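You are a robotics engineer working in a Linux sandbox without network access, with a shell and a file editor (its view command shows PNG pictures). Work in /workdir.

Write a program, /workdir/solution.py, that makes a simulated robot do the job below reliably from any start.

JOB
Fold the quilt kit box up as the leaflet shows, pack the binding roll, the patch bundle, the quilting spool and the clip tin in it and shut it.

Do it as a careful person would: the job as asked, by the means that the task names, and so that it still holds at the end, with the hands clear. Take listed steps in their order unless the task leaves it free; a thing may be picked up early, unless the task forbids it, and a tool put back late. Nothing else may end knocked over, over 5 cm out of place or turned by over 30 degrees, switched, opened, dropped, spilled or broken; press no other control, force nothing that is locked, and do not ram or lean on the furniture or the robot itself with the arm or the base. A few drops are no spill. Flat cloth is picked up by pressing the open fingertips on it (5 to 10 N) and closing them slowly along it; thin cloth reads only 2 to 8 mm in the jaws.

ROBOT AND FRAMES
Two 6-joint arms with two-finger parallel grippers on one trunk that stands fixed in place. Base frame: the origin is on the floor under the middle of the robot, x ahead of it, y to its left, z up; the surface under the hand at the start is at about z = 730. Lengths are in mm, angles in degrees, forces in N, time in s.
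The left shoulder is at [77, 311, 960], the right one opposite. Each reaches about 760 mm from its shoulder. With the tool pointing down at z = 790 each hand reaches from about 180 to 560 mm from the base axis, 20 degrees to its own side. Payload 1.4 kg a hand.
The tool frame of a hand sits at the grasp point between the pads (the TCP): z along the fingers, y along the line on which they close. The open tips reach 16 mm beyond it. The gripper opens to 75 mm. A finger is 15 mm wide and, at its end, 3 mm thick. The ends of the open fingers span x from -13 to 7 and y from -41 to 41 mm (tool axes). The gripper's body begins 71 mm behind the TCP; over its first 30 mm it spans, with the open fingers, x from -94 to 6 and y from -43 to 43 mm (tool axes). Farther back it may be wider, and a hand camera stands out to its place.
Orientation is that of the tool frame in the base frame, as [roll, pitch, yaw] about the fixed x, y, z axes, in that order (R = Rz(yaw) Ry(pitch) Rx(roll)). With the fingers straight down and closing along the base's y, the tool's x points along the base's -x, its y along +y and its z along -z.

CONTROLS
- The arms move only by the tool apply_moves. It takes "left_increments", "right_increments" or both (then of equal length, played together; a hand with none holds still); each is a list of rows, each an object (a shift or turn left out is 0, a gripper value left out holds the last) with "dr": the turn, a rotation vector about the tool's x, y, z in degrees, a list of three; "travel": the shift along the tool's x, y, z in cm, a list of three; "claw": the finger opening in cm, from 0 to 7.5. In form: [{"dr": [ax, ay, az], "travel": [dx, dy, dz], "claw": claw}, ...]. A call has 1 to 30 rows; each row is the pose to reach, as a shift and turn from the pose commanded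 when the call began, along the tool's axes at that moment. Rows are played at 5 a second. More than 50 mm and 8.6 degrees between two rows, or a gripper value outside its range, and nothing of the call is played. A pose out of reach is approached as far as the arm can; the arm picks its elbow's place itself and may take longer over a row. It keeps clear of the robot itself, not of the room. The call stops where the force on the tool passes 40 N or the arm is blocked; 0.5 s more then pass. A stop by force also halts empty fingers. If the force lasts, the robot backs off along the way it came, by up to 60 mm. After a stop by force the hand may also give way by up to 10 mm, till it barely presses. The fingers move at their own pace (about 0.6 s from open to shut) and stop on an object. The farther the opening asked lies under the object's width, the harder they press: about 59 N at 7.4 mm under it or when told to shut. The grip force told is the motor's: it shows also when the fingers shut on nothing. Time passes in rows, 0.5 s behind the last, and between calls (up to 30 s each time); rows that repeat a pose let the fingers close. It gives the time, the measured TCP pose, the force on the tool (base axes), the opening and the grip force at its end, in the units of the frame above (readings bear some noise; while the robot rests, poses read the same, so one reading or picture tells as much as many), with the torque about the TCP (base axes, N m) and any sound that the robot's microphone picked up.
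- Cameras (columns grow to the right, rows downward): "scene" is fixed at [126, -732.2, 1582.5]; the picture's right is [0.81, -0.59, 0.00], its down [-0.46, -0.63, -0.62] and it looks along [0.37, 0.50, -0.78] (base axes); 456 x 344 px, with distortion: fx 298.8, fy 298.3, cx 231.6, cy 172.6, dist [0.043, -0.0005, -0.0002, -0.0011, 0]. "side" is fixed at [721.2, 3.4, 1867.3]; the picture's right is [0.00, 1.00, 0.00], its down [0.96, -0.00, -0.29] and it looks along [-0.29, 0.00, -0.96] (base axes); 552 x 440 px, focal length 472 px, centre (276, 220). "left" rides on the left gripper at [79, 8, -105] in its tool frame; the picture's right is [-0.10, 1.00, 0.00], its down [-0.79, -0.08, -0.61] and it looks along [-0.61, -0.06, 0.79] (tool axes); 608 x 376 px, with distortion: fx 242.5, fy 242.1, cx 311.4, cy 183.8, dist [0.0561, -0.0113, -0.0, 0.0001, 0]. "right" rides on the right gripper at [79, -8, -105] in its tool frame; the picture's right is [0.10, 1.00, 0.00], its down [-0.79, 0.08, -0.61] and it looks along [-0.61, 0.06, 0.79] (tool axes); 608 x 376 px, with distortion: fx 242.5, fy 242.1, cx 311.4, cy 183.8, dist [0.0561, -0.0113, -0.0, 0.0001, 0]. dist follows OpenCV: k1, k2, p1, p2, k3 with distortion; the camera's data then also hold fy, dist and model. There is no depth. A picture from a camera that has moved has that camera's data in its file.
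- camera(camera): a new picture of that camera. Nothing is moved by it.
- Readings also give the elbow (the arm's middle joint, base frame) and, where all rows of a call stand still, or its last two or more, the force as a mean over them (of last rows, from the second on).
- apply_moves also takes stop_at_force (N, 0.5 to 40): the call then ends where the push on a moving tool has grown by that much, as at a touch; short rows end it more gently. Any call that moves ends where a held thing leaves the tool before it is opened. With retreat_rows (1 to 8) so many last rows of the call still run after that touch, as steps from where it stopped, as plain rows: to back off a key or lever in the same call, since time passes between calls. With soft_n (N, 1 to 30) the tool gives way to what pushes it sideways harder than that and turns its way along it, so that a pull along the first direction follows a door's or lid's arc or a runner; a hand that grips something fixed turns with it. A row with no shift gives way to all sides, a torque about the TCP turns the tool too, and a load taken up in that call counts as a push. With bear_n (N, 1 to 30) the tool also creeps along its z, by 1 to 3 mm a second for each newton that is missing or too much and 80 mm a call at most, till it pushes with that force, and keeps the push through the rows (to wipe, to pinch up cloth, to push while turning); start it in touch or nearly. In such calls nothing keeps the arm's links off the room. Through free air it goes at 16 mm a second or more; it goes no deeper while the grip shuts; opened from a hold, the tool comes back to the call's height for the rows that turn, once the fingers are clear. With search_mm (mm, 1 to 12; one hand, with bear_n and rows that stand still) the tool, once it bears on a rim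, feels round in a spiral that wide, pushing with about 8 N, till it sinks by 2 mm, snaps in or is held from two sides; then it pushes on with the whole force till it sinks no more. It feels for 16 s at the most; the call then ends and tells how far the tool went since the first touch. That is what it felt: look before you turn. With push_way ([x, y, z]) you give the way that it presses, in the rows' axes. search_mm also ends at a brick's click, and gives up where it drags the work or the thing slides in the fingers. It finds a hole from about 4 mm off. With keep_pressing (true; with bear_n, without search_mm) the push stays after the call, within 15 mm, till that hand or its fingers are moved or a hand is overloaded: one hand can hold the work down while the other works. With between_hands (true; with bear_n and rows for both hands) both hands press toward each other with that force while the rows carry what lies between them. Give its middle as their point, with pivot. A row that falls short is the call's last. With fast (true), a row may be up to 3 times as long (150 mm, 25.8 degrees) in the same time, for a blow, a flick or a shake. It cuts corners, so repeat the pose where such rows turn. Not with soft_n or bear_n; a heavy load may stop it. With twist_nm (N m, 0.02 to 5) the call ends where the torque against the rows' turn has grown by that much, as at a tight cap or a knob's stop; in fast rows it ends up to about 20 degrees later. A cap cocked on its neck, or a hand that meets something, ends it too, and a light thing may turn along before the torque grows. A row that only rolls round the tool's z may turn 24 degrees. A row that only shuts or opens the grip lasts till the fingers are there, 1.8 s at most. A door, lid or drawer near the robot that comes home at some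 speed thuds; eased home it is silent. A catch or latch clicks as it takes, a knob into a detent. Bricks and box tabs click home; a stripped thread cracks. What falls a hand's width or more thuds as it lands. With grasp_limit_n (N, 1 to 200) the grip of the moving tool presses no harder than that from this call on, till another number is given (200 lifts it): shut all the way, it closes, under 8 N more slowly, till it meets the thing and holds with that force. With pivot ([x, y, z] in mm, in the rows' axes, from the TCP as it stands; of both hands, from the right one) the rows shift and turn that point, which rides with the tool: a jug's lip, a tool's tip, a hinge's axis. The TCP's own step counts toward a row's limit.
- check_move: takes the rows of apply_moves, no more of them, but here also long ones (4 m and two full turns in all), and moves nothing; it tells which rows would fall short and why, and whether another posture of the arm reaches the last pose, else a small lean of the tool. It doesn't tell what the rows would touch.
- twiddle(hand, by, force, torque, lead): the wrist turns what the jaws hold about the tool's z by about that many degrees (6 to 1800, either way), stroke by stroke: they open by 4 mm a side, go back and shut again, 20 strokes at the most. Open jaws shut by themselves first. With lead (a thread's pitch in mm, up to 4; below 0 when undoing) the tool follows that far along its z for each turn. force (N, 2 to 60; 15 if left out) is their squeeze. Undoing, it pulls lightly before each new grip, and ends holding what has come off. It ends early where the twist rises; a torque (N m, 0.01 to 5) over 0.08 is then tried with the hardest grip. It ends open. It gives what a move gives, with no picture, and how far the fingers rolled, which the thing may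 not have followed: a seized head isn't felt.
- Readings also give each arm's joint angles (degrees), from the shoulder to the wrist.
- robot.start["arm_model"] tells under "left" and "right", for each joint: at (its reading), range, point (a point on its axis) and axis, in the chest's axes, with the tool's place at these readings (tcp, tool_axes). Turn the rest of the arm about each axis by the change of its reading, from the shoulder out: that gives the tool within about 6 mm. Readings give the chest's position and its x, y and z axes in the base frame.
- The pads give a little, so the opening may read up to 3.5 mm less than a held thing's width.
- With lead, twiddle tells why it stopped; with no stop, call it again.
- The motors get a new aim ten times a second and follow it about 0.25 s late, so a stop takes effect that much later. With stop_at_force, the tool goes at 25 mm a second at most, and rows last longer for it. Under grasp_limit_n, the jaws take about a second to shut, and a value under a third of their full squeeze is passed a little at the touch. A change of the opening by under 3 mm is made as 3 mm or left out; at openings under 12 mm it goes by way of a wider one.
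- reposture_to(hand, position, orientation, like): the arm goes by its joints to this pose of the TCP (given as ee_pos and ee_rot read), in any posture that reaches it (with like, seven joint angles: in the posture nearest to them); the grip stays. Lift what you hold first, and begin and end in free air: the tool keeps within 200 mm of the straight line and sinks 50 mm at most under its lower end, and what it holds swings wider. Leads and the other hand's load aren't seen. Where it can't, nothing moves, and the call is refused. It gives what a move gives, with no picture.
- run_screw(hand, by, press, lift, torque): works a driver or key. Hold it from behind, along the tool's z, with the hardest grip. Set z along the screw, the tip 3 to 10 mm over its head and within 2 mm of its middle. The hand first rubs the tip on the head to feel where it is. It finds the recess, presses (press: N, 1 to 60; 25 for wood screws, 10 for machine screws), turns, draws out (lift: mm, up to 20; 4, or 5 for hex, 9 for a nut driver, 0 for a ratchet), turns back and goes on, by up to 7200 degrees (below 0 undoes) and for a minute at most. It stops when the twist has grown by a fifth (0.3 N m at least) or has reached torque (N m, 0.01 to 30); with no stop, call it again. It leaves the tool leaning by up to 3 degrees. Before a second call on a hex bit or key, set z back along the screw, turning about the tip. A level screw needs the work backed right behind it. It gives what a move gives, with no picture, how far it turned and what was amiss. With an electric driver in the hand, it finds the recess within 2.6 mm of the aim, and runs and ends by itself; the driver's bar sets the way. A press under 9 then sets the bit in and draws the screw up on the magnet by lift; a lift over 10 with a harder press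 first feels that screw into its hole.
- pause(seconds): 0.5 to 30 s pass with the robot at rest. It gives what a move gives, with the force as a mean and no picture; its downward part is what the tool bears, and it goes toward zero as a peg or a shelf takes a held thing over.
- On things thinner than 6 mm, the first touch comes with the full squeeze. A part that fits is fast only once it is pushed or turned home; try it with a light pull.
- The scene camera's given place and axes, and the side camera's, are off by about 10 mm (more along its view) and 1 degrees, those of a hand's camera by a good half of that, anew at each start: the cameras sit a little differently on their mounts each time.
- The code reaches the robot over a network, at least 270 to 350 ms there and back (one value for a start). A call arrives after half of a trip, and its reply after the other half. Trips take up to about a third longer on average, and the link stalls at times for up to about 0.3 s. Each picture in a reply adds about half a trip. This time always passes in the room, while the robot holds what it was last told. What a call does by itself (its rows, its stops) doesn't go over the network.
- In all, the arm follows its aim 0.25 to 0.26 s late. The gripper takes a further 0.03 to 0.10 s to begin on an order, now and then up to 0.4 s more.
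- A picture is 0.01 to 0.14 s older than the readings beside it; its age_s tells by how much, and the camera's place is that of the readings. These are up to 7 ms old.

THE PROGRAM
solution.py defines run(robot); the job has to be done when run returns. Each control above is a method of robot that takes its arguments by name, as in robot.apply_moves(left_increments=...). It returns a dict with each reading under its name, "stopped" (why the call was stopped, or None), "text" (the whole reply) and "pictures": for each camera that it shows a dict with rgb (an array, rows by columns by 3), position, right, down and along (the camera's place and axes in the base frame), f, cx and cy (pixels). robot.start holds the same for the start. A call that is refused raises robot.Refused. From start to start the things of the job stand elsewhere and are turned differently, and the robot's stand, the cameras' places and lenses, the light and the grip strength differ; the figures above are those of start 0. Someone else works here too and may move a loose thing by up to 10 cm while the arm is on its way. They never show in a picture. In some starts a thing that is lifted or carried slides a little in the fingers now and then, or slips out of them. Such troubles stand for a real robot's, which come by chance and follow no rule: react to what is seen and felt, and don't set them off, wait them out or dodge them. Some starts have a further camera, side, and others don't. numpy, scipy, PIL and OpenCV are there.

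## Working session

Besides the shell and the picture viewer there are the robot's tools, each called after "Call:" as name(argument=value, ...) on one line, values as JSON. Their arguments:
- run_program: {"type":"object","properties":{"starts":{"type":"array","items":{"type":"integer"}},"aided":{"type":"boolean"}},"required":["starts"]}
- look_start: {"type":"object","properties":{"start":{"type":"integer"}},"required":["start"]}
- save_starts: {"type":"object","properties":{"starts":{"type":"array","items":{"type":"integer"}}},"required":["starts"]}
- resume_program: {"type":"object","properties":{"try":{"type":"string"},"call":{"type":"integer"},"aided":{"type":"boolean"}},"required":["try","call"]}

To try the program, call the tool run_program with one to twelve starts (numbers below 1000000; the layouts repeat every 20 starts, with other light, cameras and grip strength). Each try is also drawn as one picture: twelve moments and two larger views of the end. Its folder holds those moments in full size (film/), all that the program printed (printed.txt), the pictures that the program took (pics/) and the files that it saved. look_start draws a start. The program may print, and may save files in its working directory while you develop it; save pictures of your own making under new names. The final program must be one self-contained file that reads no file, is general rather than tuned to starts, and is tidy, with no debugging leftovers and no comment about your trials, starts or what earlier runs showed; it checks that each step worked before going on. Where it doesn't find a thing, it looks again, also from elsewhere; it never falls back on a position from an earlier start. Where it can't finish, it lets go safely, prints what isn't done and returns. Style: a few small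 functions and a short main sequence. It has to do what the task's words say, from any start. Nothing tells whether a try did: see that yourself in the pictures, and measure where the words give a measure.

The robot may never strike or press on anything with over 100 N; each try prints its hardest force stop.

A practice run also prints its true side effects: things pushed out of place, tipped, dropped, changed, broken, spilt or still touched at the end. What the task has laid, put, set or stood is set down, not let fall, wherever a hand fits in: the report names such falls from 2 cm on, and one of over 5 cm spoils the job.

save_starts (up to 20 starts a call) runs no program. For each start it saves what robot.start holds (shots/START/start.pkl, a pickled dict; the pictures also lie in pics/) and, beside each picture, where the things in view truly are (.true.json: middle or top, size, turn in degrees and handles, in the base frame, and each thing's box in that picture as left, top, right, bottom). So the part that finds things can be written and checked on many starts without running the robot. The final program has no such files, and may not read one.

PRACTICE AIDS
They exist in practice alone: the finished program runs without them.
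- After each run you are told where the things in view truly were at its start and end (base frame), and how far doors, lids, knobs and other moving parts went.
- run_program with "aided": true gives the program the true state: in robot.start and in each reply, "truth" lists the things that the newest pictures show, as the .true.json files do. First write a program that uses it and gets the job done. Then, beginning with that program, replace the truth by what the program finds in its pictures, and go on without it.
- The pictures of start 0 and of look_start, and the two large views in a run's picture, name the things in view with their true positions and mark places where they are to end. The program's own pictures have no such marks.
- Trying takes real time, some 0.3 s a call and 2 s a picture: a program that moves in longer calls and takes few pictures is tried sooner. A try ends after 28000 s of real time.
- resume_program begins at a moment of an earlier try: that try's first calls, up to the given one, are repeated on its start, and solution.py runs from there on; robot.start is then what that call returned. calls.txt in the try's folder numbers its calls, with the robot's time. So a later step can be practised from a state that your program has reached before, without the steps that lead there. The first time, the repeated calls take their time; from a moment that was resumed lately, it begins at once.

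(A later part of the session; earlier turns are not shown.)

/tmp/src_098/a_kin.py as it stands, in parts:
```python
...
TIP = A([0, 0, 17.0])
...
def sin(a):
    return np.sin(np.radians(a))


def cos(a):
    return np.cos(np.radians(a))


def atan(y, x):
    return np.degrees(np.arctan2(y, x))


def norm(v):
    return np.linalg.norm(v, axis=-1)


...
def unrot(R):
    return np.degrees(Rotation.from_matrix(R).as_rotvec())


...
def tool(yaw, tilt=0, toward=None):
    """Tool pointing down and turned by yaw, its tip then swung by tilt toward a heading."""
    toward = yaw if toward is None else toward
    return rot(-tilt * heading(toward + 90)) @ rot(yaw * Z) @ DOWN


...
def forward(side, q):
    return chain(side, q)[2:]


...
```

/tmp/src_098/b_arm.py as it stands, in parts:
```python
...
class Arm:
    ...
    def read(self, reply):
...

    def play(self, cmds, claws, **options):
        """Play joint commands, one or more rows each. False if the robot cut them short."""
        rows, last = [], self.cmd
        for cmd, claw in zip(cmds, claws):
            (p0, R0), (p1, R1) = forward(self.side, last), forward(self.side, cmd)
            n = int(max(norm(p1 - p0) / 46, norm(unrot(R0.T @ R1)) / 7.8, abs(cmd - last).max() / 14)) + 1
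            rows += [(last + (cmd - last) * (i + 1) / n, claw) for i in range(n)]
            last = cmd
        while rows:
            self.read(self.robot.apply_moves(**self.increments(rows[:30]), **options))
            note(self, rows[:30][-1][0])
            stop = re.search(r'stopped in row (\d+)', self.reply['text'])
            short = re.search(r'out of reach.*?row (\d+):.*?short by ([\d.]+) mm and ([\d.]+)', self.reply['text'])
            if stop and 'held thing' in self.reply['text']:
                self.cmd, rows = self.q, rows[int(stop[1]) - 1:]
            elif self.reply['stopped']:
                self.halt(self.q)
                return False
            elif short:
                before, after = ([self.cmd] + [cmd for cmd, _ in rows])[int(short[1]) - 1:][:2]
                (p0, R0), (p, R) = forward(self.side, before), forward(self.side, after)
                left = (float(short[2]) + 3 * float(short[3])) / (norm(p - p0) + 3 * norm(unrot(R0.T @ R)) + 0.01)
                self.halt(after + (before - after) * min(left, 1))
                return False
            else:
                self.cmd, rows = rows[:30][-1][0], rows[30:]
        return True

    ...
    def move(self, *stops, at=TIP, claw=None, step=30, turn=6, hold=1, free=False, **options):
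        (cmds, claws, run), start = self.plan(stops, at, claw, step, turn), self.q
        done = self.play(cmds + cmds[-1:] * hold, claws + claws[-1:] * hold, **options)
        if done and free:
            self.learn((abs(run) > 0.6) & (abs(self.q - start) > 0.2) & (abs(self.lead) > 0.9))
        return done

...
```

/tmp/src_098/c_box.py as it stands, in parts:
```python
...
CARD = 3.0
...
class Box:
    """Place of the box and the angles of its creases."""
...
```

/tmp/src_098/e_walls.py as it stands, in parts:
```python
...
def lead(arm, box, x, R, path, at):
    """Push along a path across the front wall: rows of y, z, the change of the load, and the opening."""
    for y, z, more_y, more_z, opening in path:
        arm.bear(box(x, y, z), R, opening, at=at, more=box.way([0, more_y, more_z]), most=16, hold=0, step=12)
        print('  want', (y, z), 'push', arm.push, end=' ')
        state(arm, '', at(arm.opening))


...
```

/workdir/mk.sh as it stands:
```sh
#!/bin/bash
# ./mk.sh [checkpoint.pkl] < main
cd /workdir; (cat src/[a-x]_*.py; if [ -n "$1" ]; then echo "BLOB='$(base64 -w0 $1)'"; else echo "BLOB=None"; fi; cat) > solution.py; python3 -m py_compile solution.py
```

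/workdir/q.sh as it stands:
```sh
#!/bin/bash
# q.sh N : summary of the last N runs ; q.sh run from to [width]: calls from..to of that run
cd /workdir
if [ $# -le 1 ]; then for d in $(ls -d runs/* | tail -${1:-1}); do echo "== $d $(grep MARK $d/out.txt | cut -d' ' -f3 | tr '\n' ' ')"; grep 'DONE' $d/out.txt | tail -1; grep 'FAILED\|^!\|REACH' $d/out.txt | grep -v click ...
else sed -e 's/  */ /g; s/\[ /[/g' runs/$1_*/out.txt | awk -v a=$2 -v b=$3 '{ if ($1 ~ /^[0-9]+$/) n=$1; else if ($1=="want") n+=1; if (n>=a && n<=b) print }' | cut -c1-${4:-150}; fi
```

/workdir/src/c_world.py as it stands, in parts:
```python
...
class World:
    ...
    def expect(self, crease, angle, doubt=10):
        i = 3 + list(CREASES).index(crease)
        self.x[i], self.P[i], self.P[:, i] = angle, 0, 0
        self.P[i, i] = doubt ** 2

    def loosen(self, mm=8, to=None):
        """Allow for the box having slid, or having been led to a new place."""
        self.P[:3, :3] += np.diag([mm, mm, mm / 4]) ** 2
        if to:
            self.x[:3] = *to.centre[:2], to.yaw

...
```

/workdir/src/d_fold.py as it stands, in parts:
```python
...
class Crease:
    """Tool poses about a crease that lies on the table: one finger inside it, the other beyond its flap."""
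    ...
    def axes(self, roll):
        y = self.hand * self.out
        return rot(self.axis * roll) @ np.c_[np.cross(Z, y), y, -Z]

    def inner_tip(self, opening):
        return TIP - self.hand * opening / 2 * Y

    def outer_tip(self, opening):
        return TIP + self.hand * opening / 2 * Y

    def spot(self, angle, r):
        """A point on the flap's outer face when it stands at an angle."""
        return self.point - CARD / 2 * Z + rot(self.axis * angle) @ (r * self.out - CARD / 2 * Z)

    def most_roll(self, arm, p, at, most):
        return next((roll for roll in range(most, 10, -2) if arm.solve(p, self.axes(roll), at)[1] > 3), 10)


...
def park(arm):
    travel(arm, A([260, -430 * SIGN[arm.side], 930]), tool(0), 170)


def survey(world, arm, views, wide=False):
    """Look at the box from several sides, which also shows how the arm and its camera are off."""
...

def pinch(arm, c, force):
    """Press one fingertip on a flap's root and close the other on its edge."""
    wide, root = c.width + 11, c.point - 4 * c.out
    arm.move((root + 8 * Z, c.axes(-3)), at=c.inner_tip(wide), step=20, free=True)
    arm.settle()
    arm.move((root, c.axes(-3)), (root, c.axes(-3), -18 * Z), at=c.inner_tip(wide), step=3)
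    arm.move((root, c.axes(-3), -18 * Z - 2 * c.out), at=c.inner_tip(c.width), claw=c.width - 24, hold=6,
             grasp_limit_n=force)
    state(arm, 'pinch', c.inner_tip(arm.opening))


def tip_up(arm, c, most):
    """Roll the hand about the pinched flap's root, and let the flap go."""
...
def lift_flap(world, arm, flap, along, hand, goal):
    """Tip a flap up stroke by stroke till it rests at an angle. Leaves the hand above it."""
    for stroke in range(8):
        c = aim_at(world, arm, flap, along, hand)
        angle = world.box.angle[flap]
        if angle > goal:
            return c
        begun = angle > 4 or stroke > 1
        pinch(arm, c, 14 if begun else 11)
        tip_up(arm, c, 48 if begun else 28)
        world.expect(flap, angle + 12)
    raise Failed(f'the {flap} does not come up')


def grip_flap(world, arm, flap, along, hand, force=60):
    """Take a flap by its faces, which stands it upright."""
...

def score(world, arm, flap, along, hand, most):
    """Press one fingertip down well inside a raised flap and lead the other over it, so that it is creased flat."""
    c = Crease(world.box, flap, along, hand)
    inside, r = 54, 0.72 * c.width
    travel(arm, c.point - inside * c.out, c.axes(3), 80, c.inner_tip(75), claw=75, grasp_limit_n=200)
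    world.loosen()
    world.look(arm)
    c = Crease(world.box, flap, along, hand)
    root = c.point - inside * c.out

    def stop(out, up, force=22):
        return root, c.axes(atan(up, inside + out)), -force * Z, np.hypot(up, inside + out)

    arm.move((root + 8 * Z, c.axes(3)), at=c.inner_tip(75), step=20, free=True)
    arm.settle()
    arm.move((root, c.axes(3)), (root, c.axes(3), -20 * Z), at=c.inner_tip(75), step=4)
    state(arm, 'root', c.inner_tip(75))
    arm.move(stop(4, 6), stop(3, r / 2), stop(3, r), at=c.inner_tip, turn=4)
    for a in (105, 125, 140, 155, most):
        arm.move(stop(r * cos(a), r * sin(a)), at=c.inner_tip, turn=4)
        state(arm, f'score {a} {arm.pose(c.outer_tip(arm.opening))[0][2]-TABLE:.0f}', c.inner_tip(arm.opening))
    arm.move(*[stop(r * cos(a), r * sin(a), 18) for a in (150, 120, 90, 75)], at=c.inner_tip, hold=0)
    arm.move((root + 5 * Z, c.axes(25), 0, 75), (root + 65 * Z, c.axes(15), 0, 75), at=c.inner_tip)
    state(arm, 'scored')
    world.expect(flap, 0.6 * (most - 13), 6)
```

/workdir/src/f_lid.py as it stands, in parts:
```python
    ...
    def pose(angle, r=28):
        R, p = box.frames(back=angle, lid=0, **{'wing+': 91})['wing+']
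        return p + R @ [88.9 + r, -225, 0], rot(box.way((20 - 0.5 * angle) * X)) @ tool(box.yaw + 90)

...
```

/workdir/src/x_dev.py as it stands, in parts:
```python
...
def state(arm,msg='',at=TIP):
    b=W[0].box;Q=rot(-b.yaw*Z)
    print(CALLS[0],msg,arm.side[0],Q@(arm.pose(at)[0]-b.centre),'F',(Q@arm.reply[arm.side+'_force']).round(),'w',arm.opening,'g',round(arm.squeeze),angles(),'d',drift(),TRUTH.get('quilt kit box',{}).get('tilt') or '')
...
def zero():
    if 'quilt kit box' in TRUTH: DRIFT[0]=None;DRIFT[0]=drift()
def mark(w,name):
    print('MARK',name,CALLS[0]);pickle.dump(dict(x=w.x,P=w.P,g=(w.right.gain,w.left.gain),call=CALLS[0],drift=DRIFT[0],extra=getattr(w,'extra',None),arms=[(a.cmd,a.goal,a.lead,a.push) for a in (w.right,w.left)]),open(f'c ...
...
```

```bash
cd /workdir && sed -i 's#runs/$1_\*/out.txt#runs/$1/out.txt#' q.sh && ./q.sh 099_start8 0 100 120 | grep -v '^!'; echo; ./q.sh 099_start16 100 141 130
```

```text
5 view s[8,9,0] 4.7 r[23,13,0] 5.7 b[17,8,0] 1.2 t[20,12,0] 2.7
limit 171.1732163326281
8 look r 184 0 [469. -51.9 -11. ] moved [49. 138.1 1. ] d [1. -8.1 -2.3] 
10 look r 97 0 [471.2 -55.6 -12.5] moved [2.2 -3.7 -1.5] d [-1.2 -4.4 -0.8] 
12 look r 143 0 [469.2 -56.1 -12.7] moved [-2. -0.5 -0.2] d [0.8 -3.9 -0.6] 
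14 look r 109 0 [468.3 -57.4 -13.2] moved [-1. -1.3 -0.5] d [1.7 -2.6 -0.1] 
16 look r 112 0 [469. -56.8 -13.2] moved [0.8 0.6 -0. ] d [1. -3.2 -0.1] 
18 look r 80 0 [468.5 -56.4 -13.1] moved [-0.5 0.4 0.1] d [0.5 -0.4 -0.1] 
24 pinch r [-92.9 -19.7 3.9] F [-6. -3. 18.] w 49.3 g 10 d [-0.5 0.6 0.3] 
26 roll 28 r [-97.1 -19.5 5. ] F [-3. -2. 16.] w 27.5 g 0 side-=2 d [-1.5 0.6 -0.1] 
29 look r 80 0 [468.3 -56.7 -13.3] moved [-0.2 -0.3 -0.3] d [-0.2 0.9 0.1] 
35 pinch r [-91.8 -17.2 3.9] F [-6. -3. 18.] w 51.5 g 10 d [-2.2 0.9 0.2] 
37 roll 28 r [-96.3 -16.9 5.2] F [-2. 0. 15.] w 32.3 g 0 d [-0.2 -0.1 -0.5] 
40 look r 82 0 [467.8 -57.2 -13.9] moved [-0.4 -0.5 -0.5] d [0.2 0.4 0.1] 
43 pinch r [-93.6 -19.2 4. ] F [-3. 0. 18.] w 49.3 g 10 side-=4 d [-0.8 1.4 0.1] 
44 roll 21 r [-97.4 -19.1 4.2] F [-3. -1. 16.] w 26.9 g 0 side-=6 d [-2.8 2.4 0.6] 
47 look r 80 0 [467.3 -56.1 -13.8] moved [-0.6 1.1 0.1] d [0.8 0.3 0. ] 
50 pinch r [-91.6 -17.6 3.8] F [-6. -3. 18.] w 50.9 g 8 d [-1.2 1.3 -0. ] 
53 roll 32 r [-94.3 -18.8 6.2] F [-9. -4. 17.] w 45.8 g 9 side-=36 d [-0.2 0.3 -0. ] 
56 look r 81 0 [467.2 -56.4 -13.7] moved [-0. -0.3 0.1] d [0.8 0.6 -0.1] 
62 pinch r [-93.1 -19. 3.9] F [-6. -3. 18.] w 48.3 g 8 side-=13 d [-1.2 1.6 -0.2] 
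65 roll 32 r [-93.9 -20.2 5.9] F [-11. -4. 18.] w 45.4 g 10 side-=48 d [-0.2 1.6 0.3] 
68 look r 81 0 [466.2 -56.5 -13.4] moved [-1. -0.1 0.2] d [-0.2 0.6 0.2] 
72 pinch r [-92. -16.2 4.1] F [-4. -2. 19.] w 48.0 g 8 side-=20 d [-1.2 1.6 0.2] 
75 roll 32 r [-94.2 -17.8 5.8] F [-8. -3. 18.] w 43.5 g 10 side-=57 d [-1.2 1.6 0.2] 
78 look r 80 0 [463.8 -58.3 -12.9] moved [-2.4 -1.9 0.5] d [0.2 1.5 0.2] 
84 pinch r [-94.2 -18.5 4. ] F [-2. 1. 20.] w 42.9 g 15 side-=26 d [-0.8 1.5 0.2] 
87 roll 34 r [-93.4 -19.7 6.5] F [-8. -5. 19.] w 41.0 g 12 side-=65 d [-0.8 1.5 0.3] 
90 look r 77 0 [460.6 -59.5 -12.4] moved [-3.2 -1.2 0.5] d [0.4 1.7 -0.2] side-=34(30)
96 pinch r [-93.9 -15.7 4.2] F [-3. -2. 18.] w 37.4 g 3 side-=39 d [-1.6 1.7 0.4] 
98 roll 23 r [-93.9 -16.6 4.4] F [-6. -3. 19.] w 25.3 g 1 side-=70 d [-1.6 2.7 0.4] 
FAILED the side- does not come up

100 pinch r [94.6 -15.7 3.6] F [7. 1. 15.] w 45.2 g 9 side+=28 d [0.3 1.8 -0.4] 
103 roll 48 r [93.5 -13.8 5.7] F [2. 1. 20.] w 37.8 g 11 side+=84 d [-0.7 1.8 -0.4] 
106 look r 41 0 [382.9 -215. -1.5] moved [3.9 1.9 -0.4] d [-1.5 0.9 0. ] 
111 clamp 44 r [87. -24.3 15.5] F [9. 1. -3.] w 2.0 g 59 side+=88 d [-9.5 -2.1 -0.6] 1
112 dragged r [86.1 -24.8 1.4] F [-4. -2. 1.] w 2.0 g 59 d [-9.5 -2.1 -0.6] 1
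113 bend 54 r [90.8 -22.5 2.2] F [-1. 0. 11.] w 2.3 g 59 side+=141 front ear+=-7 back ear+=-7 d [-7.5 -1.1 -0.6] 
114 done r [85.5 -17.1 54.8] F [-0. 1. -3.] w 26.5 g 0 side+=73 front ear+=-1 back ear+=-1 d [-14.5 3.9 0.5] 
116 look r 44 0 [371.3 -212.3 -0.6] moved [-11.6 2.8 0.9] d [-2.9 1.1 -0.4] side+=77(73)
120 root r [37.4 -20.4 3.2] F [-1. -0. 22.] w 74.9 g 0 d [-2.9 1.1 -0.4] 
122 score 105 36 r [37.2 -20.5 1.7] F [-2. 0. 26.] w 56.2 g 0 side+=112 d [-1.9 1.1 -0.4] 
123 score 125 34 r [39.9 -19.5 3.9] F [-1. -0. 24.] w 44.5 g 0 side+=126 d [-0.9 1.1 -0.4] 
124 score 140 27 r [41.4 -19.4 3.7] F [-2. -0. 24.] w 34.3 g 0 side+=137 front ear+=-5 back ear+=-5 d [-0.9 1.1 -0.4] 
125 score 155 23 r [48. -19.9 6.3] F [1. -0. 12.] w 27.3 g 5 side+=142 front ear+=-11 back ear+=-12 d [-0.9 1.1 -0.4] 
126 score 168 17 r [59.6 -18.7 7.1] F [-2. -1. 17.] w 20.7 g 4 front ear+=-15 back ear+=-15 d [-0.9 1.1 -0.4] 
128 scored r [79.4 -16. 77.8] F [-2. 2. -3.] w 74.9 g 0 side+=82 front ear+=0 back ear+=0 d [-12.9 3.1 0.3] 
130 look r 51 0 [360.7 -209.9 0.7] moved [-10.6 2.4 1.3] d [-2.4 0.8 -1.1] side+=86(82)
132 root r [-38.8 -18.7 2.9] F [0. -1. 22.] w 74.5 g 0 d [-1.4 0.8 -1.1] 
134 score 105 40 r [-44.3 -20. 4.5] F [-5. 0. 20.] w 56.2 g 0 side-=109 d [-2.4 0.8 -1.1] 
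135 score 125 35 r [-45.9 -19.5 4.8] F [-5. 0. 20.] w 44.1 g 0 side-=123 d [-2.4 0.8 -1.1] 
136 score 140 29 r [-47.3 -19.5 5. ] F [-6. -1. 20.] w 34.3 g 0 side-=133 d [-2.4 0.8 -1.1] 
137 score 155 22 r [-55.5 -19.2 5.3] F [6. 1. 14.] w 25.7 g 3 side-=138 front ear-=-6 back ear-=-6 d [-3.4 0.8 -1.1] 
138 score 168 14 r [-64.1 -20. 4.5] F [5. 1. 15.] w 21.1 g 4 d [-3.4 0.8 -1.1] 
140 scored r [-76. -19.8 78.3] F [4. 1. 0.] w 72.9 g 0 side-=78 front ear-=-0 back ear-=-0 d [2.6 -0.2 -1.1] 
DONE fold_sides side-=78 side+=82
MARK 1 141
```

```bash
cd /workdir && ./q.sh 099_start16 168 276 150 | grep -v '^[0-9]* [a-z]* ear[+-] '; sed -n '/^def score/,/^def slant/p' runs/048_start16/solution.py | head -30; grep -h 'score\|root\|over\|clos' runs/048_start16/out.txt | sed -e 's/  */ /g; s/\[ /[/g' | cut -c1-130
```

```text
168 look l 91 0 [370.2 -212.7 -0.2] moved [-0.1 -1.5 -0.1] d [-5.8 1.5 -0.2] side-=91(78) side+=85(82)
170 look l 80 0 [370.1 -212.8 -0.1] moved [-0.1 -0.2 0.1] d [-5.7 1.7 -0.3] side+=85(82)
172 look l 124 0 [370.3 -212.9 -0.1] moved [0.2 -0. 0. ] d [-5.9 1.8 -0.3] side+=85(82)
slant 35
176 hold l [1.2 38.4 6.1] F [-1. 4. 19.] w 0.0 g 36 top=-0 inner=21 d [-5.9 1.8 -0.3] 
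slant 15
184 up r [52.7 -119.5 81.1] F [-1. 0. -3.] w 0.0 g 0 side+=82 back ear+=69 d [-5.9 0.8 -0.3] 
slant 15
192 up r [-52.8 -119.2 80.3] F [-0. 1. -3.] w 0.0 g 0 back ear-=73 d [-5.9 0.8 -0.3] 
DONE fold_back_ears inner=21 side-=76 bear-=73 side+=82 bear+=69
MARK 2 195
197 look r 77 0 [370.4 -214.9 0.2] moved [0.1 -2. 0.3] d [-6.1 2.8 -0.6] back ear-=62(73) side+=85(82) back ear+=65(69)
201 straddle r [-44. -44.4 4.3] F [-4. 1. 23.] w 56.6 g 0 side-=82 d [-7.1 2.8 -0.6] 
slant 20
210 up l [-50. 117.8 82.2] F [-1. 1. -3.] w 0.0 g 35 front ear-=84 d [-7.1 2.8 -0.6] 
216 straddle r [46.8 -44.5 5. ] F [5. 0. 16.] w 56.2 g 0 side-=79 side+=87 d [-3.1 2.8 -0.6] 
slant 23
228 up l [55.7 119.6 81.2] F [-1. -0. -3.] w 0.0 g 36 front ear+=89 d [-3.1 2.8 -0.6] 
DONE fold_front_ears inner=21 side-=79 fear-=84 bear-=73 side+=87 fear+=89 bear+=68
MARK 3 229
231 start l [-60. 192.3 8.9] F [1. -1. 3.] w 0.0 g 36 d [-3.1 2.8 -0.6] 
 want (np.float64(175.09082626433843), 8) push [0.2 -3.5 -1.5] 233 l [-60.4 182.8 7.9] F [-5. 9. 4.] w 0.0 g 36 side+=83 d [-3.1 2.8 -0.6] 
 want (166, 17) push [0.5 -6.4 -0.7] 234 l [-66.4 177.8 8. ] F [-2. 8. -3.] w 0.0 g 36 inner=23 d [-4.1 -0.2 0.5] 
 want (160, 27) push [1.2 -7.2 -1.5] 235 l [-65.3 159.6 28.7] F [-1. 6. -2.] w 0.0 g 37 front=2 top=10 inner=44 d [-4.1 -0.2 0.5] 
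 want (149, 42) push [1.1 -5.8 -0.6] 236 l [-61.8 146.5 39.3] F [-0. 6. -6.] w 0.0 g 36 front=13 d [-4.1 -0.2 0.5] 
 want (131, 58) push [1.2 -5.2 -0.7] 237 l [-61.1 129. 58. ] F [-1. 6. -5.] w 0.0 g 36 front=32 top=11 d [-4.1 -0.2 0.5] 
 want (110, 70) push [1. -4.2 -2.2] 238 l [-57. 108. 73.1] F [-6. 9. 2.] w 0.0 g 36 front=54 top=9 inner=38 d [-4.1 -0.2 0.5] 
 want (86, 74) push [0.5 -4.2 -2.7] 240 l [-57.4 92.3 66.8] F [1. 2. 4.] w 0.0 g 36 front=74 top=6 inner=30 side+=88 d [-4.1 -1.2 1.1] 
 want (68, 69) push [0.4 -5.4 -4.3] 241 l [-59.4 75.5 63.4] F [-6. 10. 5.] w 0.0 g 36 front=91 top=8 inner=28 front ear-=91 front ear+=93 d [-4.1 -1.2
 want (62, 62) push [0.8 -7.9 -8.8] 242 l [-59.4 71.1 61.6] F [-6. 16. 13.] w 0.0 g 36 top=18 inner=37 front ear-=96 front ear+=117 d [-4.1 -1.2 1.1] 
 want (60, 53) push [1.3 -9.3 -13. ] 243 l [-59.3 65.6 61.7] F [-8. 18. 20.] w 0.0 g 36 top=30 inner=33 front ear+=123 d [-4.1 -3.2 1.1] 
 want (61, 46) push [1.7 -8.7 -13.3] 244 l [-59.4 63.2 62.2] F [-3. 16. 27.] w 0.0 g 36 top=32 inner=30 front ear+=130 d [-4.1 -3.2 1.1] 
 want (63, 41) push [2.1 -8.8 -13.2] 245 l [-59.6 62.2 62.1] F [-3. 15. 25.] w 0.0 g 36 top=35 inner=28 front ear-=98 front ear+=133 d [-3.1 -4.2 1.6]
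251 over r [23.7 94.9 71.6] F [-9. -0. 2.] w 46.4 g 0 front=56 top=19 inner=24 front ear-=84 side+=83 front ear+=89 d [54.9 -37.2 30.5] 
 want (93, 54) push [-0.1 0.1 -3.5] 252 r [24.8 95. 60.4] F [0. 1. 6.] w 46.8 g 1 front=43 top=30 inner=38 d [54.9 -37.2 30.5] 
 want (92, 42) push [-0.3 -0.1 -4.2] 253 r [25.6 93. 41.2] F [1. 0. 6.] w 43.7 g 1 top=38 inner=48 d [54.9 -37.2 30.5] 
 want (90, 37) push [-0.6 -0.1 -4.6] 254 r [27.5 91.1 38.9] F [2. 1. 8.] w 40.2 g 1 front=53 top=35 inner=43 d [54.9 -37.2 30.5] 
255 left up l [-37.2 233.3 161.2] F [5. -3. -2.] w 0.0 g 36 d [54.9 -37.2 30.5] 
 want (86, 22) push [0.2 -0. -2.7] 256 r [13.3 81.9 14.9] F [7. 3. -0.] w 33.1 g 1 front=43 top=20 inner=26 side+=80 front ear+=76 d [3.9 -46.2 7.4] 
 want (86, 18) push [0.8 0.8 -2.8] 257 r [16.3 78.3 16.9] F [-4. -4. 5.] w 25.7 g 2 front=51 inner=21 back=-2 side+=75 d [-10.1 -39.2 -0.1] 3
 want (86, 16) push [1.4 2.1 -2.9] 258 r [15.9 76.6 18.1] F [-8. -5. 6.] w 21.4 g 10 front=56 inner=18 d [-10.1 -39.2 -0.1] 7
! 259 right ['stopped in row 2 (right hand): the held thing left the tool; the commanded pose is now the measured one']
! 260 right ['stopped in row 1 (right hand): the held thing left the tool; the commanded pose is now the measured one']
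 want (86, 15) push [0.6 2.5 -4.5] 261 r [35.5 85.3 24.6] F [-6. -3. 7.] w 11.7 g 6 front=66 back=-0 side+=71 front ear+=80 d [9.9 -17.2 -0.6] 
262 shut r [38.9 77.1 29.3] F [-8. -4. 4.] w 3.1 g 15 front=84 top=-1 inner=10 front ear-=88 front ear+=88 d [12.9 -7.2 -1.1] 1
265 pinched r [40.1 59.2 28.6] F [-0. 1. 14.] w 4.3 g 12 front=80 top=3 inner=-0 side-=77 front ear+=89 d [12.9 -27.2 -0.6] 
267 drawn r [38. 61.3 26. ] F [2. 3. 11.] w 16.8 g 1 front=69 top=12 inner=10 front ear-=84 side+=75 d [14.9 -30.2 0. ] 
! 274 right ['stopped in row 9 (right hand): the held thing left the tool; the commanded pose is now the measured one']
275 hold r [-14.5 57.7 5.8] F [1. 1. 2.] w 0.0 g 45 front=8 top=8 inner=23 d [158.9 -16.2 71.8] 
FAILED the box gives way under the finger
def score(world, arm, flap, along, hand):
    """Press one fingertip down well inside a raised flap and close the other over it, so that it is creased flat."""
    c = Crease(world.box, flap, along, hand)
    root = c.point - (c.width + 3.5) * c.out
    travel(arm, root, c.axes(3), 80, c.inner_tip(75), claw=75, grasp_limit_n=200)
    world.loosen()
    world.look(arm)
    c = Crease(world.box, flap, along, hand)
    root = c.point - (c.width + 3.5) * c.out
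    arm.move((root + 8 * Z, c.axes(3)), at=c.inner_tip(75), step=20, free=True)
    arm.settle()
    arm.move((root, c.axes(3)), (root, c.axes(3), -20 * Z), at=c.inner_tip(75), step=4)
    state(arm, 'root', c.inner_tip(75))
    for roll, opening in ((6, 58), (25, 63), (40, 65), (48, 56), (50, 44), (50, 34), (48, 24), (46, 16)):
        arm.move((root, c.axes(roll), -22 * Z, opening), at=c.inner_tip, turn=4)
        state(arm, f'score {roll} {opening}', c.inner_tip(arm.opening))
    arm.move((root, c.axes(46), -18 * Z, 58), (root, c.axes(40), -12 * Z, 75), (root + 5 * Z, c.axes(35), 0, 75), (root + 60 * Z, c.axes(25), 0, 75), at=c.inner_tip)
    state(arm, 'scored')


def slant(arm, points, toward, least, yaw=None):
158 root r [40.2 -19.7 3. ] F [0. 0. 21.] w 74.9 g 0 inner=24 side-=74 side+=78 d [-7.5 1.6 -0.2] 
159 score 6 58 r [41.4 -18.2 3.1] F [5. 0. 17.] w 58.1 g 0 side+=91 d [-6.5 1.6 -0.2] 
160 score 25 63 r [38.5 -18.4 2.6] F [3. 0. 18.] w 63.2 g 0 side+=98 d [-6.5 1.6 -0.2] 
161 score 40 65 r [37.6 -18.8 1.7] F [-1. 1. 25.] w 64.7 g 0 side+=102 d [-6.5 1.6 -0.2] 
162 score 48 56 r [40.5 -17.6 3.9] F [-2. -0. 24.] w 55.4 g 0 side+=114 d [-6.5 1.6 -0.2] 
163 score 50 44 r [41.8 -17. 4.5] F [1. 1. 22.] w 44.1 g 0 side+=127 d [-6.5 1.6 -0.2] 
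164 score 50 34 r [43.1 -16.2 4.4] F [0. -1. 22.] w 32.8 g 0 side+=139 front ear+=-9 back ear+=-9 d [-6.5 1.6 -0.2] 
165 score 48 24 r [45.3 -16.9 7.3] F [1. -3. 13.] w 25.0 g 7 side+=144 front ear+=-16 back ear+=-16 d [-6.5 1.6 -0.2] 
166 score 46 16 r [49.3 -17.9 12.3] F [0. -0. 12.] w 17.2 g 7 side+=146 front ear+=-22 back ear+=-22 d [-6.5 1.6 -0.2] 
167 scored r [75.8 -18.2 78.4] F [-1. 1. -4.] w 74.9 g 0 side+=84 front ear+=-6 back ear+=-6 d [-7.5 1.6 -0. ] 
174 root r [-39.4 -19. 3.3] F [-0. -1. 22.] w 74.9 g 0 d [-5.6 -3.8 -0.2] 
175 score 6 58 r [-41.4 -20.1 3.2] F [-4. 1. 22.] w 57.7 g 0 side-=88 d [-6.6 -2.8 -0.2] 
176 score 25 63 r [-41.7 -20.6 3.7] F [-4. -0. 21.] w 62.8 g 0 side-=96 d [-6.6 -2.8 -0.2] 
177 score 40 65 r [-42.3 -20.9 4.7] F [-5. -0. 21.] w 64.7 g 0 side-=99 d [-6.6 -2.8 -0.2] 
178 score 48 56 r [-44. -20.4 5.3] F [-10. -2. 23.] w 54.2 g 0 side-=112 d [-7.6 -2.8 -0.2] 
180 score 50 44 r [-44.9 -18.7 4.8] F [-1. -0. 3.] w 43.3 g 0 side-=125 d [-6.6 -2.8 -0.2] 
182 score 50 34 r [-45.2 -17.1 4.4] F [-0. 1. 1.] w 28.5 g 8 side-=142 front ear-=-17 back ear-=-17 d [-6.6 -2.8 -0.2] 
184 score 48 24 r [-45.2 -17.2 4.3] F [-2. 1. 4.] w 23.8 g 4 side-=150 front ear-=-42 back ear-=-41 d [-6.6 -2.8 -0.2] 
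185 score 46 16 r [-45.6 -18.6 5.5] F [1. 2. 15.] w 16.8 g 5 side-=159 front ear-=-71 back ear-=-71 d [-6.6 -2.8 -0.2] 
186 scored r [-71.8 -20.1 82. ] F [4. -0. 0.] w 74.5 g 0 side-=91 front ear-=-34 back ear-=-34 d [-6.6 -2.8 -0.2] 
MARK scored 186
```

```bash
cd /workdir && python3 - <<'E'
s=open('src/b_arm.py').read()
old=s[s.index("    def play("):s.index("        while rows:")]
s=s.replace(old,'''    def short_steps(self, rows):
        """The rows, with more between them where a step would be too long."""
        steps, last = [], self.cmd
        for cmd, claw in rows:
            (p0, R0), (p1, R1) = forward(self.side, last), forward(self.side, cmd)
            n = int(max(norm(p1 - p0) / 46, norm(unrot(R0.T @ R1)) / 7.8, abs(cmd - last).max() / 14)) + 1
            steps += [(last + (cmd - last) * (i + 1) / n, claw) for i in range(n)]
            last = cmd
        return steps

    def play(self, cmds, claws, **options):
        """Play joint commands, one or more rows each. False if the robot cut them short."""
        rows = self.short_steps(zip(cmds, claws))
''')
s=s.replace("                self.cmd, rows = self.q, rows[int(stop[1]) - 1:]\n","                self.cmd = self.q\n                rows = self.short_steps(rows[int(stop[1]) - 1:])\n")
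open('src/b_arm.py','w').write(s)
s=open('src/d_fold.py').read()
s=s.replace("def pinch(arm, c, force):","def pinch(arm, c):").replace("(root, c.axes(-3), -18 * Z), at=c.inner_tip(wide), step=3)","(root, c.axes(-3), -20 * Z), at=c.inner_tip(wide), step=3)")
s=s.replace("-18 * Z - 2 * c.out","-21 * Z - 4.5 * c.out").replace("""hold=6,
             grasp_limit_n=force)""","""hold=6,
             grasp_limit_n=15)""")
s=s.replace('''    for stroke in range(8):''','''    for _ in range(12):''').replace('''        begun = angle > 4 or stroke > 1
        pinch(arm, c, 14 if begun else 11)
        tip_up(arm, c, 48 if begun else 28)
        world.expect(flap, angle + 12)
''','''        pinch(arm, c)
        tip_up(arm, c, 48 if goal - angle > 25 or goal > 25 else 30)
        world.expect(flap, angle + 12)
        goal -= angle > goal - 8
''')
s=s.replace('''    def stop(out, up, force=22):
        return root, c.axes(atan(up, inside + out)), -force * Z, np.hypot(up, inside + out)
''','''    def stop(out, up, push=-22 * Z):
        return root, c.axes(atan(up, inside + out)), push, np.hypot(up, inside + out)
''').replace("inside, r = 54, 0.72 * c.width","inside, r = 54, 0.77 * c.width")
s=s.replace("arm.move(stop(r * cos(a), r * sin(a)), at=c.inner_tip, turn=4)","arm.move(stop(r * cos(a), r * sin(a), np.interp(a, [105, 150], [22, force]) * (-Z - 0.3 * c.out)), at=c.inner_tip, turn=4)")
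s=s.replace("stop(r * cos(a), r * sin(a), 18)","stop(r * cos(a), r * sin(a), -18 * Z)").replace("def score(world, arm, flap, along, hand, most):","def score(world, arm, flap, along, hand, most, force=22):")
open('src/d_fold.py','w').write(s)
s=open('src/h_main.py').read()
s=s.replace(", 168)",", 165, 29)")
open('src/h_main.py','w').write(s)
s=open('src/e_walls.py').read()
s=s.replace("print('  want', (y, z), 'push', arm.push, end=' ')\n        state(arm, '', at(arm.opening))","state(arm, f'want {y:.0f} {z} {arm.push}', at(arm.opening))")
open('src/e_walls.py','w').write(s)
E
./mk.sh <<'E'
def main(w): steps(w,0,0)
E
```

```text
(no output)
```

Call:
run_program(starts=[2,8], aided=true)

```text
start 2: the program ran to its end; ended at 284 s after 131 calls; force stops 1, the hardest at 40 N; side effects: none; picture: runs/100_start2/film.png
truly, at the start (base frame, mm): quilt kit box middle [454.0, -306.0, 731.0], turned -174.0 degrees; binding roll middle [410.0, 123.0, 753.0], turned -115.0 degrees; quilt kit box inside top [454.0, -308.0, 733.0], turned -174.0 degrees; patch bundle middle [496.0, 13.0, 749.0], turned -111.0 degrees; quilting spool middle [404.0, 46.0, 755.0], turned -115.0 degrees; clip tin middle [505.0, 86.0, 747.0], turned -118.0 degrees; quilt kit box right side middle [336.0, -319.0, 731.0], turned to 0.0 degrees (shut 90.0, open 0.0); quilt kit box right front ear middle [324.0, -210.0, 731.0], turned to -0.0 degrees (shut 90.0, open 0.0); quilt kit box front wall middle [442.0, -198.0, 731.0], turned to -0.0 degrees (shut 90.0, open 0.0); quilt kit box wall top middle [439.0, -169.0, 731.0], turned to -0.0 degrees (shut 90.0, open 0.0); quilt kit box inner wall middle [436.0, -142.0, 731.0], turned to -0.0 degrees (shut 90.0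, open 0.0); quilt kit box right back ear middle [347.0, -427.0, 731.0], turned to 0.0 degrees (shut 90.0, open 0.0); quilt kit box back wall middle [465.0, -415.0, 731.0], turned to -0.0 degrees (shut 90.0, open 0.0); quilt kit box left side middle [572.0, -294.0, 731.0], turned to 0.0 degrees (shut 90.0, open 0.0); quilt kit box left front ear middle [560.0, -184.0, 731.0], turned to -0.0 degrees (shut 90.0, open 0.0); quilt kit box left back ear middle [583.0, -402.0, 731.0], turned to 0.0 degrees (shut 90.0, open 0.0)
truly, at the end (base frame, mm): quilt kit box middle [368.0, -234.0, 732.0], turned 179.0 degrees; binding roll middle [410.0, 123.0, 753.0], turned -115.0 degrees; quilt kit box inside top [368.0, -235.0, 733.0], turned 179.0 degrees; patch bundle middle [496.0, 13.0, 749.0], turned -111.0 degrees; quilting spool middle [404.0, 46.0, 755.0], turned -115.0 degrees; clip tin middle [505.0, 86.0, 747.0], turned -118.0 degrees; quilt kit box right side middle [270.0, -232.0, 756.0], turned to 80.1 degrees (shut 90.0, open 0.0); quilt kit box right back ear middle [268.0, -341.0, 756.0], turned to -0.8 degrees (shut 90.0, open 0.0); quilt kit box right front ear middle [272.0, -122.0, 756.0], turned to -0.8 degrees (shut 90.0, open 0.0); quilt kit box back wall middle [366.0, -343.0, 732.0], turned to 0.0 degrees (shut 90.0, open 0.0); quilt kit box front wall middle [370.0, -124.0, 732.0], turned to 0.0 degrees (shut 90.0, open 0.0); quilt kit box left side middle [465.0, -235.0, 756.0], turned to 81.6 degrees (shut 90.0, open 0.0); quilt kit box wall top middle [371.0, -96.0, 732.0], turned to -0.0 degrees (shut 90.0, open 0.0); quilt kit box left back ear middle [466.0, -344.0, 756.0], turned to -6.0 degrees (shut 90.0, open 0.0); quilt kit box right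 lid wing middle [256.0, -448.0, 732.0], turned to 0.2 degrees (shut 90.0, open 0.0); quilt kit box inner wall middle [371.0, -68.0, 732.0], turned to -0.0 degrees (shut 90.0, open 0.0)
truly, parts that move: quilt kit box right side turns from 90 (shut) to 0 (open) degrees: 0 at the start, 0 to 137.5 on the way, 80.1 at the end; quilt kit box right front ear turns from 90 (shut) to 0 (open) degrees: -0 at the start, -2.7 to -0 on the way, -0.8 at the end; quilt kit box front wall turns from 90 (shut) to 0 (open) degrees: -0 at the start, -0 to 0.1 on the way, 0 at the end; quilt kit box wall top turns from 90 (shut) to 0 (open) degrees: -0 at the start, -0 to -0 on the way, -0 at the end; quilt kit box inner wall turns from 90 (shut) to 0 (open) degrees: -0 at the start, -0 to -0 on the way, -0 at the end; quilt kit box right back ear turns from 90 (shut) to 0 (open) degrees: 0 at the start, -2.7 to 0 on the way, -0.8 at the end; quilt kit box back wall turns from 90 (shut) to 0 (open) degrees: -0 at the start, -0 to 0.5 on the way, 0 at the end; quilt kit box left side turns from 90 (shut) to 0 (open) degrees: 0 at the start, 0 to 141.6 on the way, 81.6 at the end

start 8: the program ran to its end; ended at 302 s after 146 calls; force stops 0; side effects: none; picture: runs/100_start8/film.png
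truly, at the start (base frame, mm): quilt kit box middle [470.0, -60.0, 731.0], turned 167.0 degrees; binding roll middle [412.0, 268.0, 753.0], turned -42.0 degrees; quilt kit box inside top [469.0, -61.0, 733.0], turned 167.0 degrees; patch bundle middle [543.0, 318.0, 749.0], turned -38.0 degrees; quilting spool middle [484.0, 240.0, 755.0], turned -42.0 degrees; clip tin middle [476.0, 348.0, 747.0], turned -45.0 degrees; quilt kit box right side middle [354.0, -33.0, 731.0], turned to 0.0 degrees (shut 90.0, open 0.0); quilt kit box right back ear middle [330.0, -139.0, 731.0], turned to 0.0 degrees (shut 90.0, open 0.0); quilt kit box right front ear middle [379.0, 74.0, 731.0], turned to -0.0 degrees (shut 90.0, open 0.0); quilt kit box right lid wing middle [315.0, -246.0, 731.0], turned to 0.0 degrees (shut 90.0, open 0.0); parts board middle [477.0, 293.0, 734.0], turned -42.0 degrees; quilt kit box back wall middle [445.0, -166.0, 731.0], turned to -0.0 degrees (shut 90.0, open 0.0); quilt kit box front wall middle [494.0, 47.0, 731.0], turned to -0.0 degrees (shut 90.0, open 0.0); quilt kit box lid middle [422.0, -267.0, 731.0], turned to 0.0 degrees (shut 90.0, open 0.0); quilt kit box wall top middle [501.0, 75.0, 731.0], turned to -0.0 degrees (shut 90.0, open 0.0); quilt kit box inner wall middle [507.0, 102.0, 731.0], turned to -0.0 degrees (shut 90.0, open 0.0)
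truly, at the end (base frame, mm): quilt kit box middle [383.0, -215.0, 732.0], turned 179.0 degrees; binding roll middle [412.0, 268.0, 753.0], turned -42.0 degrees; quilt kit box inside top [383.0, -217.0, 733.0], turned 179.0 degrees; patch bundle middle [543.0, 318.0, 749.0], turned -38.0 degrees; quilting spool middle [484.0, 240.0, 755.0], turned -42.0 degrees; clip tin middle [476.0, 348.0, 747.0], turned -45.0 degrees; quilt kit box right side middle [268.0, -213.0, 744.0], turned to 30.0 degrees (shut 90.0, open 0.0); quilt kit box right back ear middle [266.0, -322.0, 744.0], turned to -0.3 degrees (shut 90.0, open 0.0); quilt kit box back wall middle [381.0, -324.0, 732.0], turned to 0.0 degrees (shut 90.0, open 0.0); quilt kit box right front ear middle [270.0, -103.0, 744.0], turned to -0.3 degrees (shut 90.0, open 0.0); quilt kit box front wall middle [385.0, -106.0, 732.0], turned to 0.1 degrees (shut 90.0, open 0.0); quilt kit box left side middle [482.0, -217.0, 756.0], turned to 78.1 degrees (shut 90.0, open 0.0); quilt kit box wall top middle [386.0, -78.0, 732.0], turned to -0.0 degrees (shut 90.0, open 0.0); quilt kit box left back ear middle [480.0, -326.0, 756.0], turned to -0.6 degrees (shut 90.0, open 0.0); quilt kit box right lid wing middle [270.0, -430.0, 732.0], turned to 0.3 degrees (shut 90.0, open 0.0); quilt kit box lid middle [379.0, -428.0, 732.0], turned to -0.0 degrees (shut 90.0, open 0.0)
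truly, parts that move: quilt kit box right side turns from 90 (shut) to 0 (open) degrees: 0 at the start, 0 to 135.2 on the way, 30 at the end; quilt kit box right back ear turns from 90 (shut) to 0 (open) degrees: 0 at the start, -0.9 to 0 on the way, -0.3 at the end; quilt kit box right front ear turns from 90 (shut) to 0 (open) degrees: -0 at the start, -0.9 to -0 on the way, -0.3 at the end; quilt kit box right lid wing turns from 90 (shut) to 0 (open) degrees: 0 at the start, 0 to 0.3 on the way, 0.3 at the end; quilt kit box back wall turns from 90 (shut) to 0 (open) degrees: -0 at the start, -0 to 0.6 on the way, 0 at the end; quilt kit box front wall turns from 90 (shut) to 0 (open) degrees: -0 at the start, -0 to 0.2 on the way, 0.1 at the end; quilt kit box lid turns from 90 (shut) to 0 (open) degrees: 0 at the start, -0.1 to 0 on the way, -0 at the end; quilt kit box wall top turns from 90 (shut) to 0 (open) degrees: -0 at the start, -0 to -0 on the way, -0 at the end
```

```bash
cd /workdir && for s in 2 8; do ./q.sh 100_start$s 17 200 110 | grep -v 'look\|dragged\|score 1[02]5' | sed 's/ d \[.*//; s/front ear/fe/g; s/back ear/be/g'; done
```

```text
24 pinch r [-91.5 -20.1 5.2] F [-7. 1. 24.] w 50.2 g 14
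27 roll 42 r [-95.2 -20.3 7.3] F [-8. 1. 19.] w 27.9 g 0 side-=12
36 pinch r [-92. -19.5 5.3] F [-8. 2. 25.] w 48.9 g 14
39 roll 42 r [-94.2 -18.3 7.5] F [-8. -0. 21.] w 45.6 g 12 side-=57
! 47 right ['stopped in row 6 (right hand): the force on the tool passed its limit at 40 N (the readings are f
47 pinch r [-92.5 -20. 4.4] F [-1. 1. 2.] w 45.1 g 3 side-=26
48 roll 28 r [-86.6 -20.6 5.1] F [-5. -0. 4.] w 47.9 g 1 side-=37
57 pinch r [-91.1 -17.5 5.3] F [-8. 1. 24.] w 45.1 g 14 side-=26
60 roll 42 r [-94.6 -17.1 8. ] F [-9. 1. 21.] w 39.9 g 12 side-=75
68 clamp 39 r [-90.6 -22. 26.7] F [-5. 0. 2.] w 2.1 g 50 side-=88
70 bend 50 r [-88.6 -18.6 -0.3] F [-7. -1. 7.] w 2.1 g 50 side-=138 fe-=-3 be-=-3
71 done r [-82.3 -19.2 68.3] F [0. -2. -4.] w 26.5 g 0 side-=72 fe-=-1 be-=-1
77 pinch r [90.5 -18.1 5.5] F [8. 2. 18.] w 53.1 g 14
80 roll 48 r [93.9 -17.4 5.8] F [2. 1. 22.] w 45.8 g 12 side+=52
89 pinch r [91.6 -16.1 5.9] F [5. -1. 18.] w 48.1 g 14 side+=22
92 roll 48 r [91. -17.3 5.6] F [-0. -0. 26.] w 42.0 g 12 side+=76
100 clamp 40 r [85.8 -24.7 19.4] F [10. 1. -2.] w 2.1 g 50 side+=88
102 bend 54 r [94.9 -23.4 5.1] F [1. 1. 11.] w 2.7 g 50 side+=142 fe+=-7 be+=-7
103 done r [86.5 -18.6 60.9] F [-1. 1. -2.] w 26.0 g 0 side+=73 fe+=-1 be+=-1
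107 root r [40.5 -20.1 5.8] F [1. -0. 23.] w 74.5 g 0
111 score 140 32 r [41.6 -19.9 7.5] F [7. -1. 28.] w 33.6 g 0 side+=137 fe+=-7 be+=-6
! 112 right ['stopped in row 3 (right hand): the arm was blocked (hand on something outside); the commanded po
112 score 155 27 r [38.7 -21.2 11.6] F [-1. -1. 6.] w 22.9 g 2 side+=140 fe+=-15 be+=-15
! 113 right ['stopped in row 9 (right hand): the arm was blocked (hand on something outside); the commanded po
113 score 165 20 r [44.8 -23.3 8.2] F [1. -0. 5.] w 20.2 g 1 side+=137 fe+=-9 be+=-9
115 scored r [68.5 -21.1 64.9] F [-1. 1. -3.] w 74.5 g 0 side+=82 fe+=-6 be+=-6
122 root r [-46.3 -22.2 2.3] F [-2. 2. 29.] w 73.9 g 0
! 126 right ['stopped in row 3 (right hand): the arm was blocked (hand on something outside); the commanded po
126 score 140 32 r [-47.9 -20.4 5.6] F [-1. 1. 2.] w 35.1 g 1 side-=130
! 127 right ['stopped in row 9 (right hand): the arm was blocked (hand on something outside); the commanded po
127 score 155 27 r [-45.6 -20. 9.8] F [-1. 1. 2.] w 25.2 g 1 side-=134
! 128 right ['stopped in row 9 (right hand): the arm was blocked (hand on something outside); the commanded po
128 score 165 24 r [-43.9 -20.4 13.6] F [-0. -1. 2.] w 18.9 g 1
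130 scored r [-66.7 -19.4 74.7] F [4. 0. -2.] w 73.9 g 0 side-=80
DONE fold_sides side-=80 side+=82 fear+=-6 bear+=-6
MARK 1 131
23 pinch r [-91.6 -19.2 3.9] F [-8. -2. 20.] w 51.5 g 16
26 roll 32 r [-93.3 -20.2 6.6] F [-12. -6. 21.] w 45.8 g 16 side-=34
35 pinch r [-91. -17.6 3.9] F [-7. -3. 20.] w 51.5 g 17 side-=11
38 roll 32 r [-93.2 -18.8 6.4] F [-9. -3. 20.] w 45.8 g 15 side-=45
44 pinch r [-93.2 -19.5 3.9] F [-7. -3. 20.] w 47.0 g 10 side-=19
47 roll 32 r [-94.3 -20.4 6. ] F [-11. -6. 20.] w 44.2 g 10 side-=56
56 pinch r [-92.5 -19.8 3.9] F [-7. -3. 21.] w 45.4 g 10 side-=25
59 roll 32 r [-93.6 -21.1 6.3] F [-11. -5. 20.] w 41.3 g 14 side-=62
65 pinch r [-93.3 -19. 3.8] F [-6. -0. 18.] w 31.0 g 4 side-=47
66 roll 21 r [-93.1 -20.1 4.3] F [-9. -4. 20.] w 25.9 g 0 side-=68
74 clamp 37 r [-88.2 -17.6 34.8] F [-7. -7. 1.] w 5.1 g 9 side-=79
76 bend 48 r [-81.7 -19.4 0.7] F [-6. 1. 7.] w 2.2 g 58 side-=135
77 done r [-81.4 -18.9 78.2] F [-1. -2. -3.] w 25.9 g 0 side-=69
85 pinch r [91.8 -17.9 3.6] F [8. 1. 17.] w 52.5 g 11
86 roll 32 r [93.7 -17.7 3.8] F [7. 1. 18.] w 41.0 g 0 side+=4
93 pinch r [93.8 -18.8 4.3] F [6. 0. 16.] w 49.9 g 14 side+=6
96 roll 48 r [91.7 -17.9 2.6] F [3. -0. 22.] w 45.4 g 13 side+=55
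103 pinch r [94.2 -17.8 3.7] F [8. 2. 18.] w 43.2 g 13 side+=26
106 roll 48 r [92.8 -16.9 4.2] F [3. 1. 21.] w 40.0 g 13 side+=80
112 clamp 41 r [93.2 -23.9 21.5] F [9. 1. -1.] w 3.5 g 7 side+=86
114 bend 54 r [92.9 -23.1 1.2] F [0. 1. 10.] w 2.6 g 58 side+=141 fe+=-6 be+=-6
115 done r [87.1 -18.6 61.4] F [-1. 2. -3.] w 26.2 g 0 side+=74 fe+=-1 be+=-1
122 root r [41.3 -19.3 4.2] F [-1. -2. 22.] w 74.6 g 0
126 score 140 27 r [44.3 -15.3 3.2] F [10. 1. 25.] w 33.0 g 0 side+=122
127 score 155 19 r [42.6 -18.2 3.1] F [5. 0. 20.] w 23.0 g 0 side+=132
128 score 165 13 r [41.7 -18.9 2.7] F [3. 0. 20.] w 19.2 g 9 side+=142 fe+=-10 be+=-10
130 scored r [81.1 -16.6 78.1] F [-1. 1. -3.] w 73.9 g 0 side+=78 fe+=-1 be+=-1
137 root r [-39.6 -20.2 3.3] F [-2. 1. 23.] w 73.9 g 0 side-=7
141 score 140 31 r [-45.2 -21. 7. ] F [-13. 0. 25.] w 33.0 g 0
! 142 right ['stopped in row 3 (right hand): the arm was blocked (hand on something outside); the commanded po
142 score 155 21 r [-36.3 -18.2 5.1] F [-7. -2. 3.] w 24.3 g 0
143 score 165 16 r [-39. -18.9 5.5] F [2. 1. 23.] w 19.8 g 0
145 scored r [-74.4 -20.7 73.9] F [5. -1. 0.] w 73.9 g 0
DONE fold_sides side-=30 side+=78
MARK 1 146
```

```bash
cd /workdir && ./q.sh 100_start8 122 130 150 | sed 's/.* g [0-9]*//' | tr '\n' ';'
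./mk.sh <<'E'
def main(w):
    arm=w.right
    park(w.left)
    survey(w, arm, [((-90, 0, 200), tool(0)), ((-70, -30, 120), tool(75)), ((-30, 60, 110), tool(-70, 25, 10)),
                        ((-50, -70, 110), tool(10, 30, 80)), ((-30, 10, 110), tool(-30, 25, -60))], wide=True);zero()
    for flap,along,hand,goal in (('side-',-20,1,Box([360,-250],0)),('side+',20,-1,None)):
        grip_flap(w,arm,flap,along,hand);w.loosen(to=goal);c=Crease(w.box,flap,along,hand)
        hinge = c.point - CARD / 2 * Z
        depth = (arm.pose()[0] - hinge)[2]
        at = TIP + depth * Z
        arm.move((hinge + Z, c.axes(0)), at=at, step=15, turn=3)
        mark(w,flap)
        roll = c.most_roll(arm, hinge, at, 54)
        arm.move((hinge, c.axes(15), -3 * Z), (hinge, c.axes(roll), -4 * Z), at=at, turn=4);state(arm,f'bend {roll}',at)
        if goal:
            for i in range(2): arm.read(w.robot.pause(seconds=30));state(arm,'held',at)
        else:
            for i in range(4):
                arm.move((hinge, c.axes(-5), -3 * Z), at=at, turn=6);state(arm,'back',at)
                arm.move((hinge, c.axes(roll), -4 * Z), at=at, turn=6);state(arm,'again',at)
        for stop in ((c.spot(100, depth), c.axes(10), -1 * Z, 12), (c.spot(80, depth), c.axes(0), 0, 26),(c.spot(80, depth) + 45 * Z, c.axes(0), 0, 26)):
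            arm.move(stop, at=c.outer_tip, hold=0);state(arm,'out',c.outer_tip(arm.opening))
E
```

```text
 d [-16.8 4. -0.3] ; side+=89 d [-17.8 4. -0.3] ; side+=109 d [-17.8 4. -0.3] ; side+=122 d [-17.8 4. -0.3] ; side+=132 d [-19.8 4. -0.3] ; side+=142 front ear+=-10 back ear+=-10 d [-19.8 4. -0.3] ; side+=78 front ear+=-1 back ear+=-1 d [-20.8 4. -0.3] ;
```

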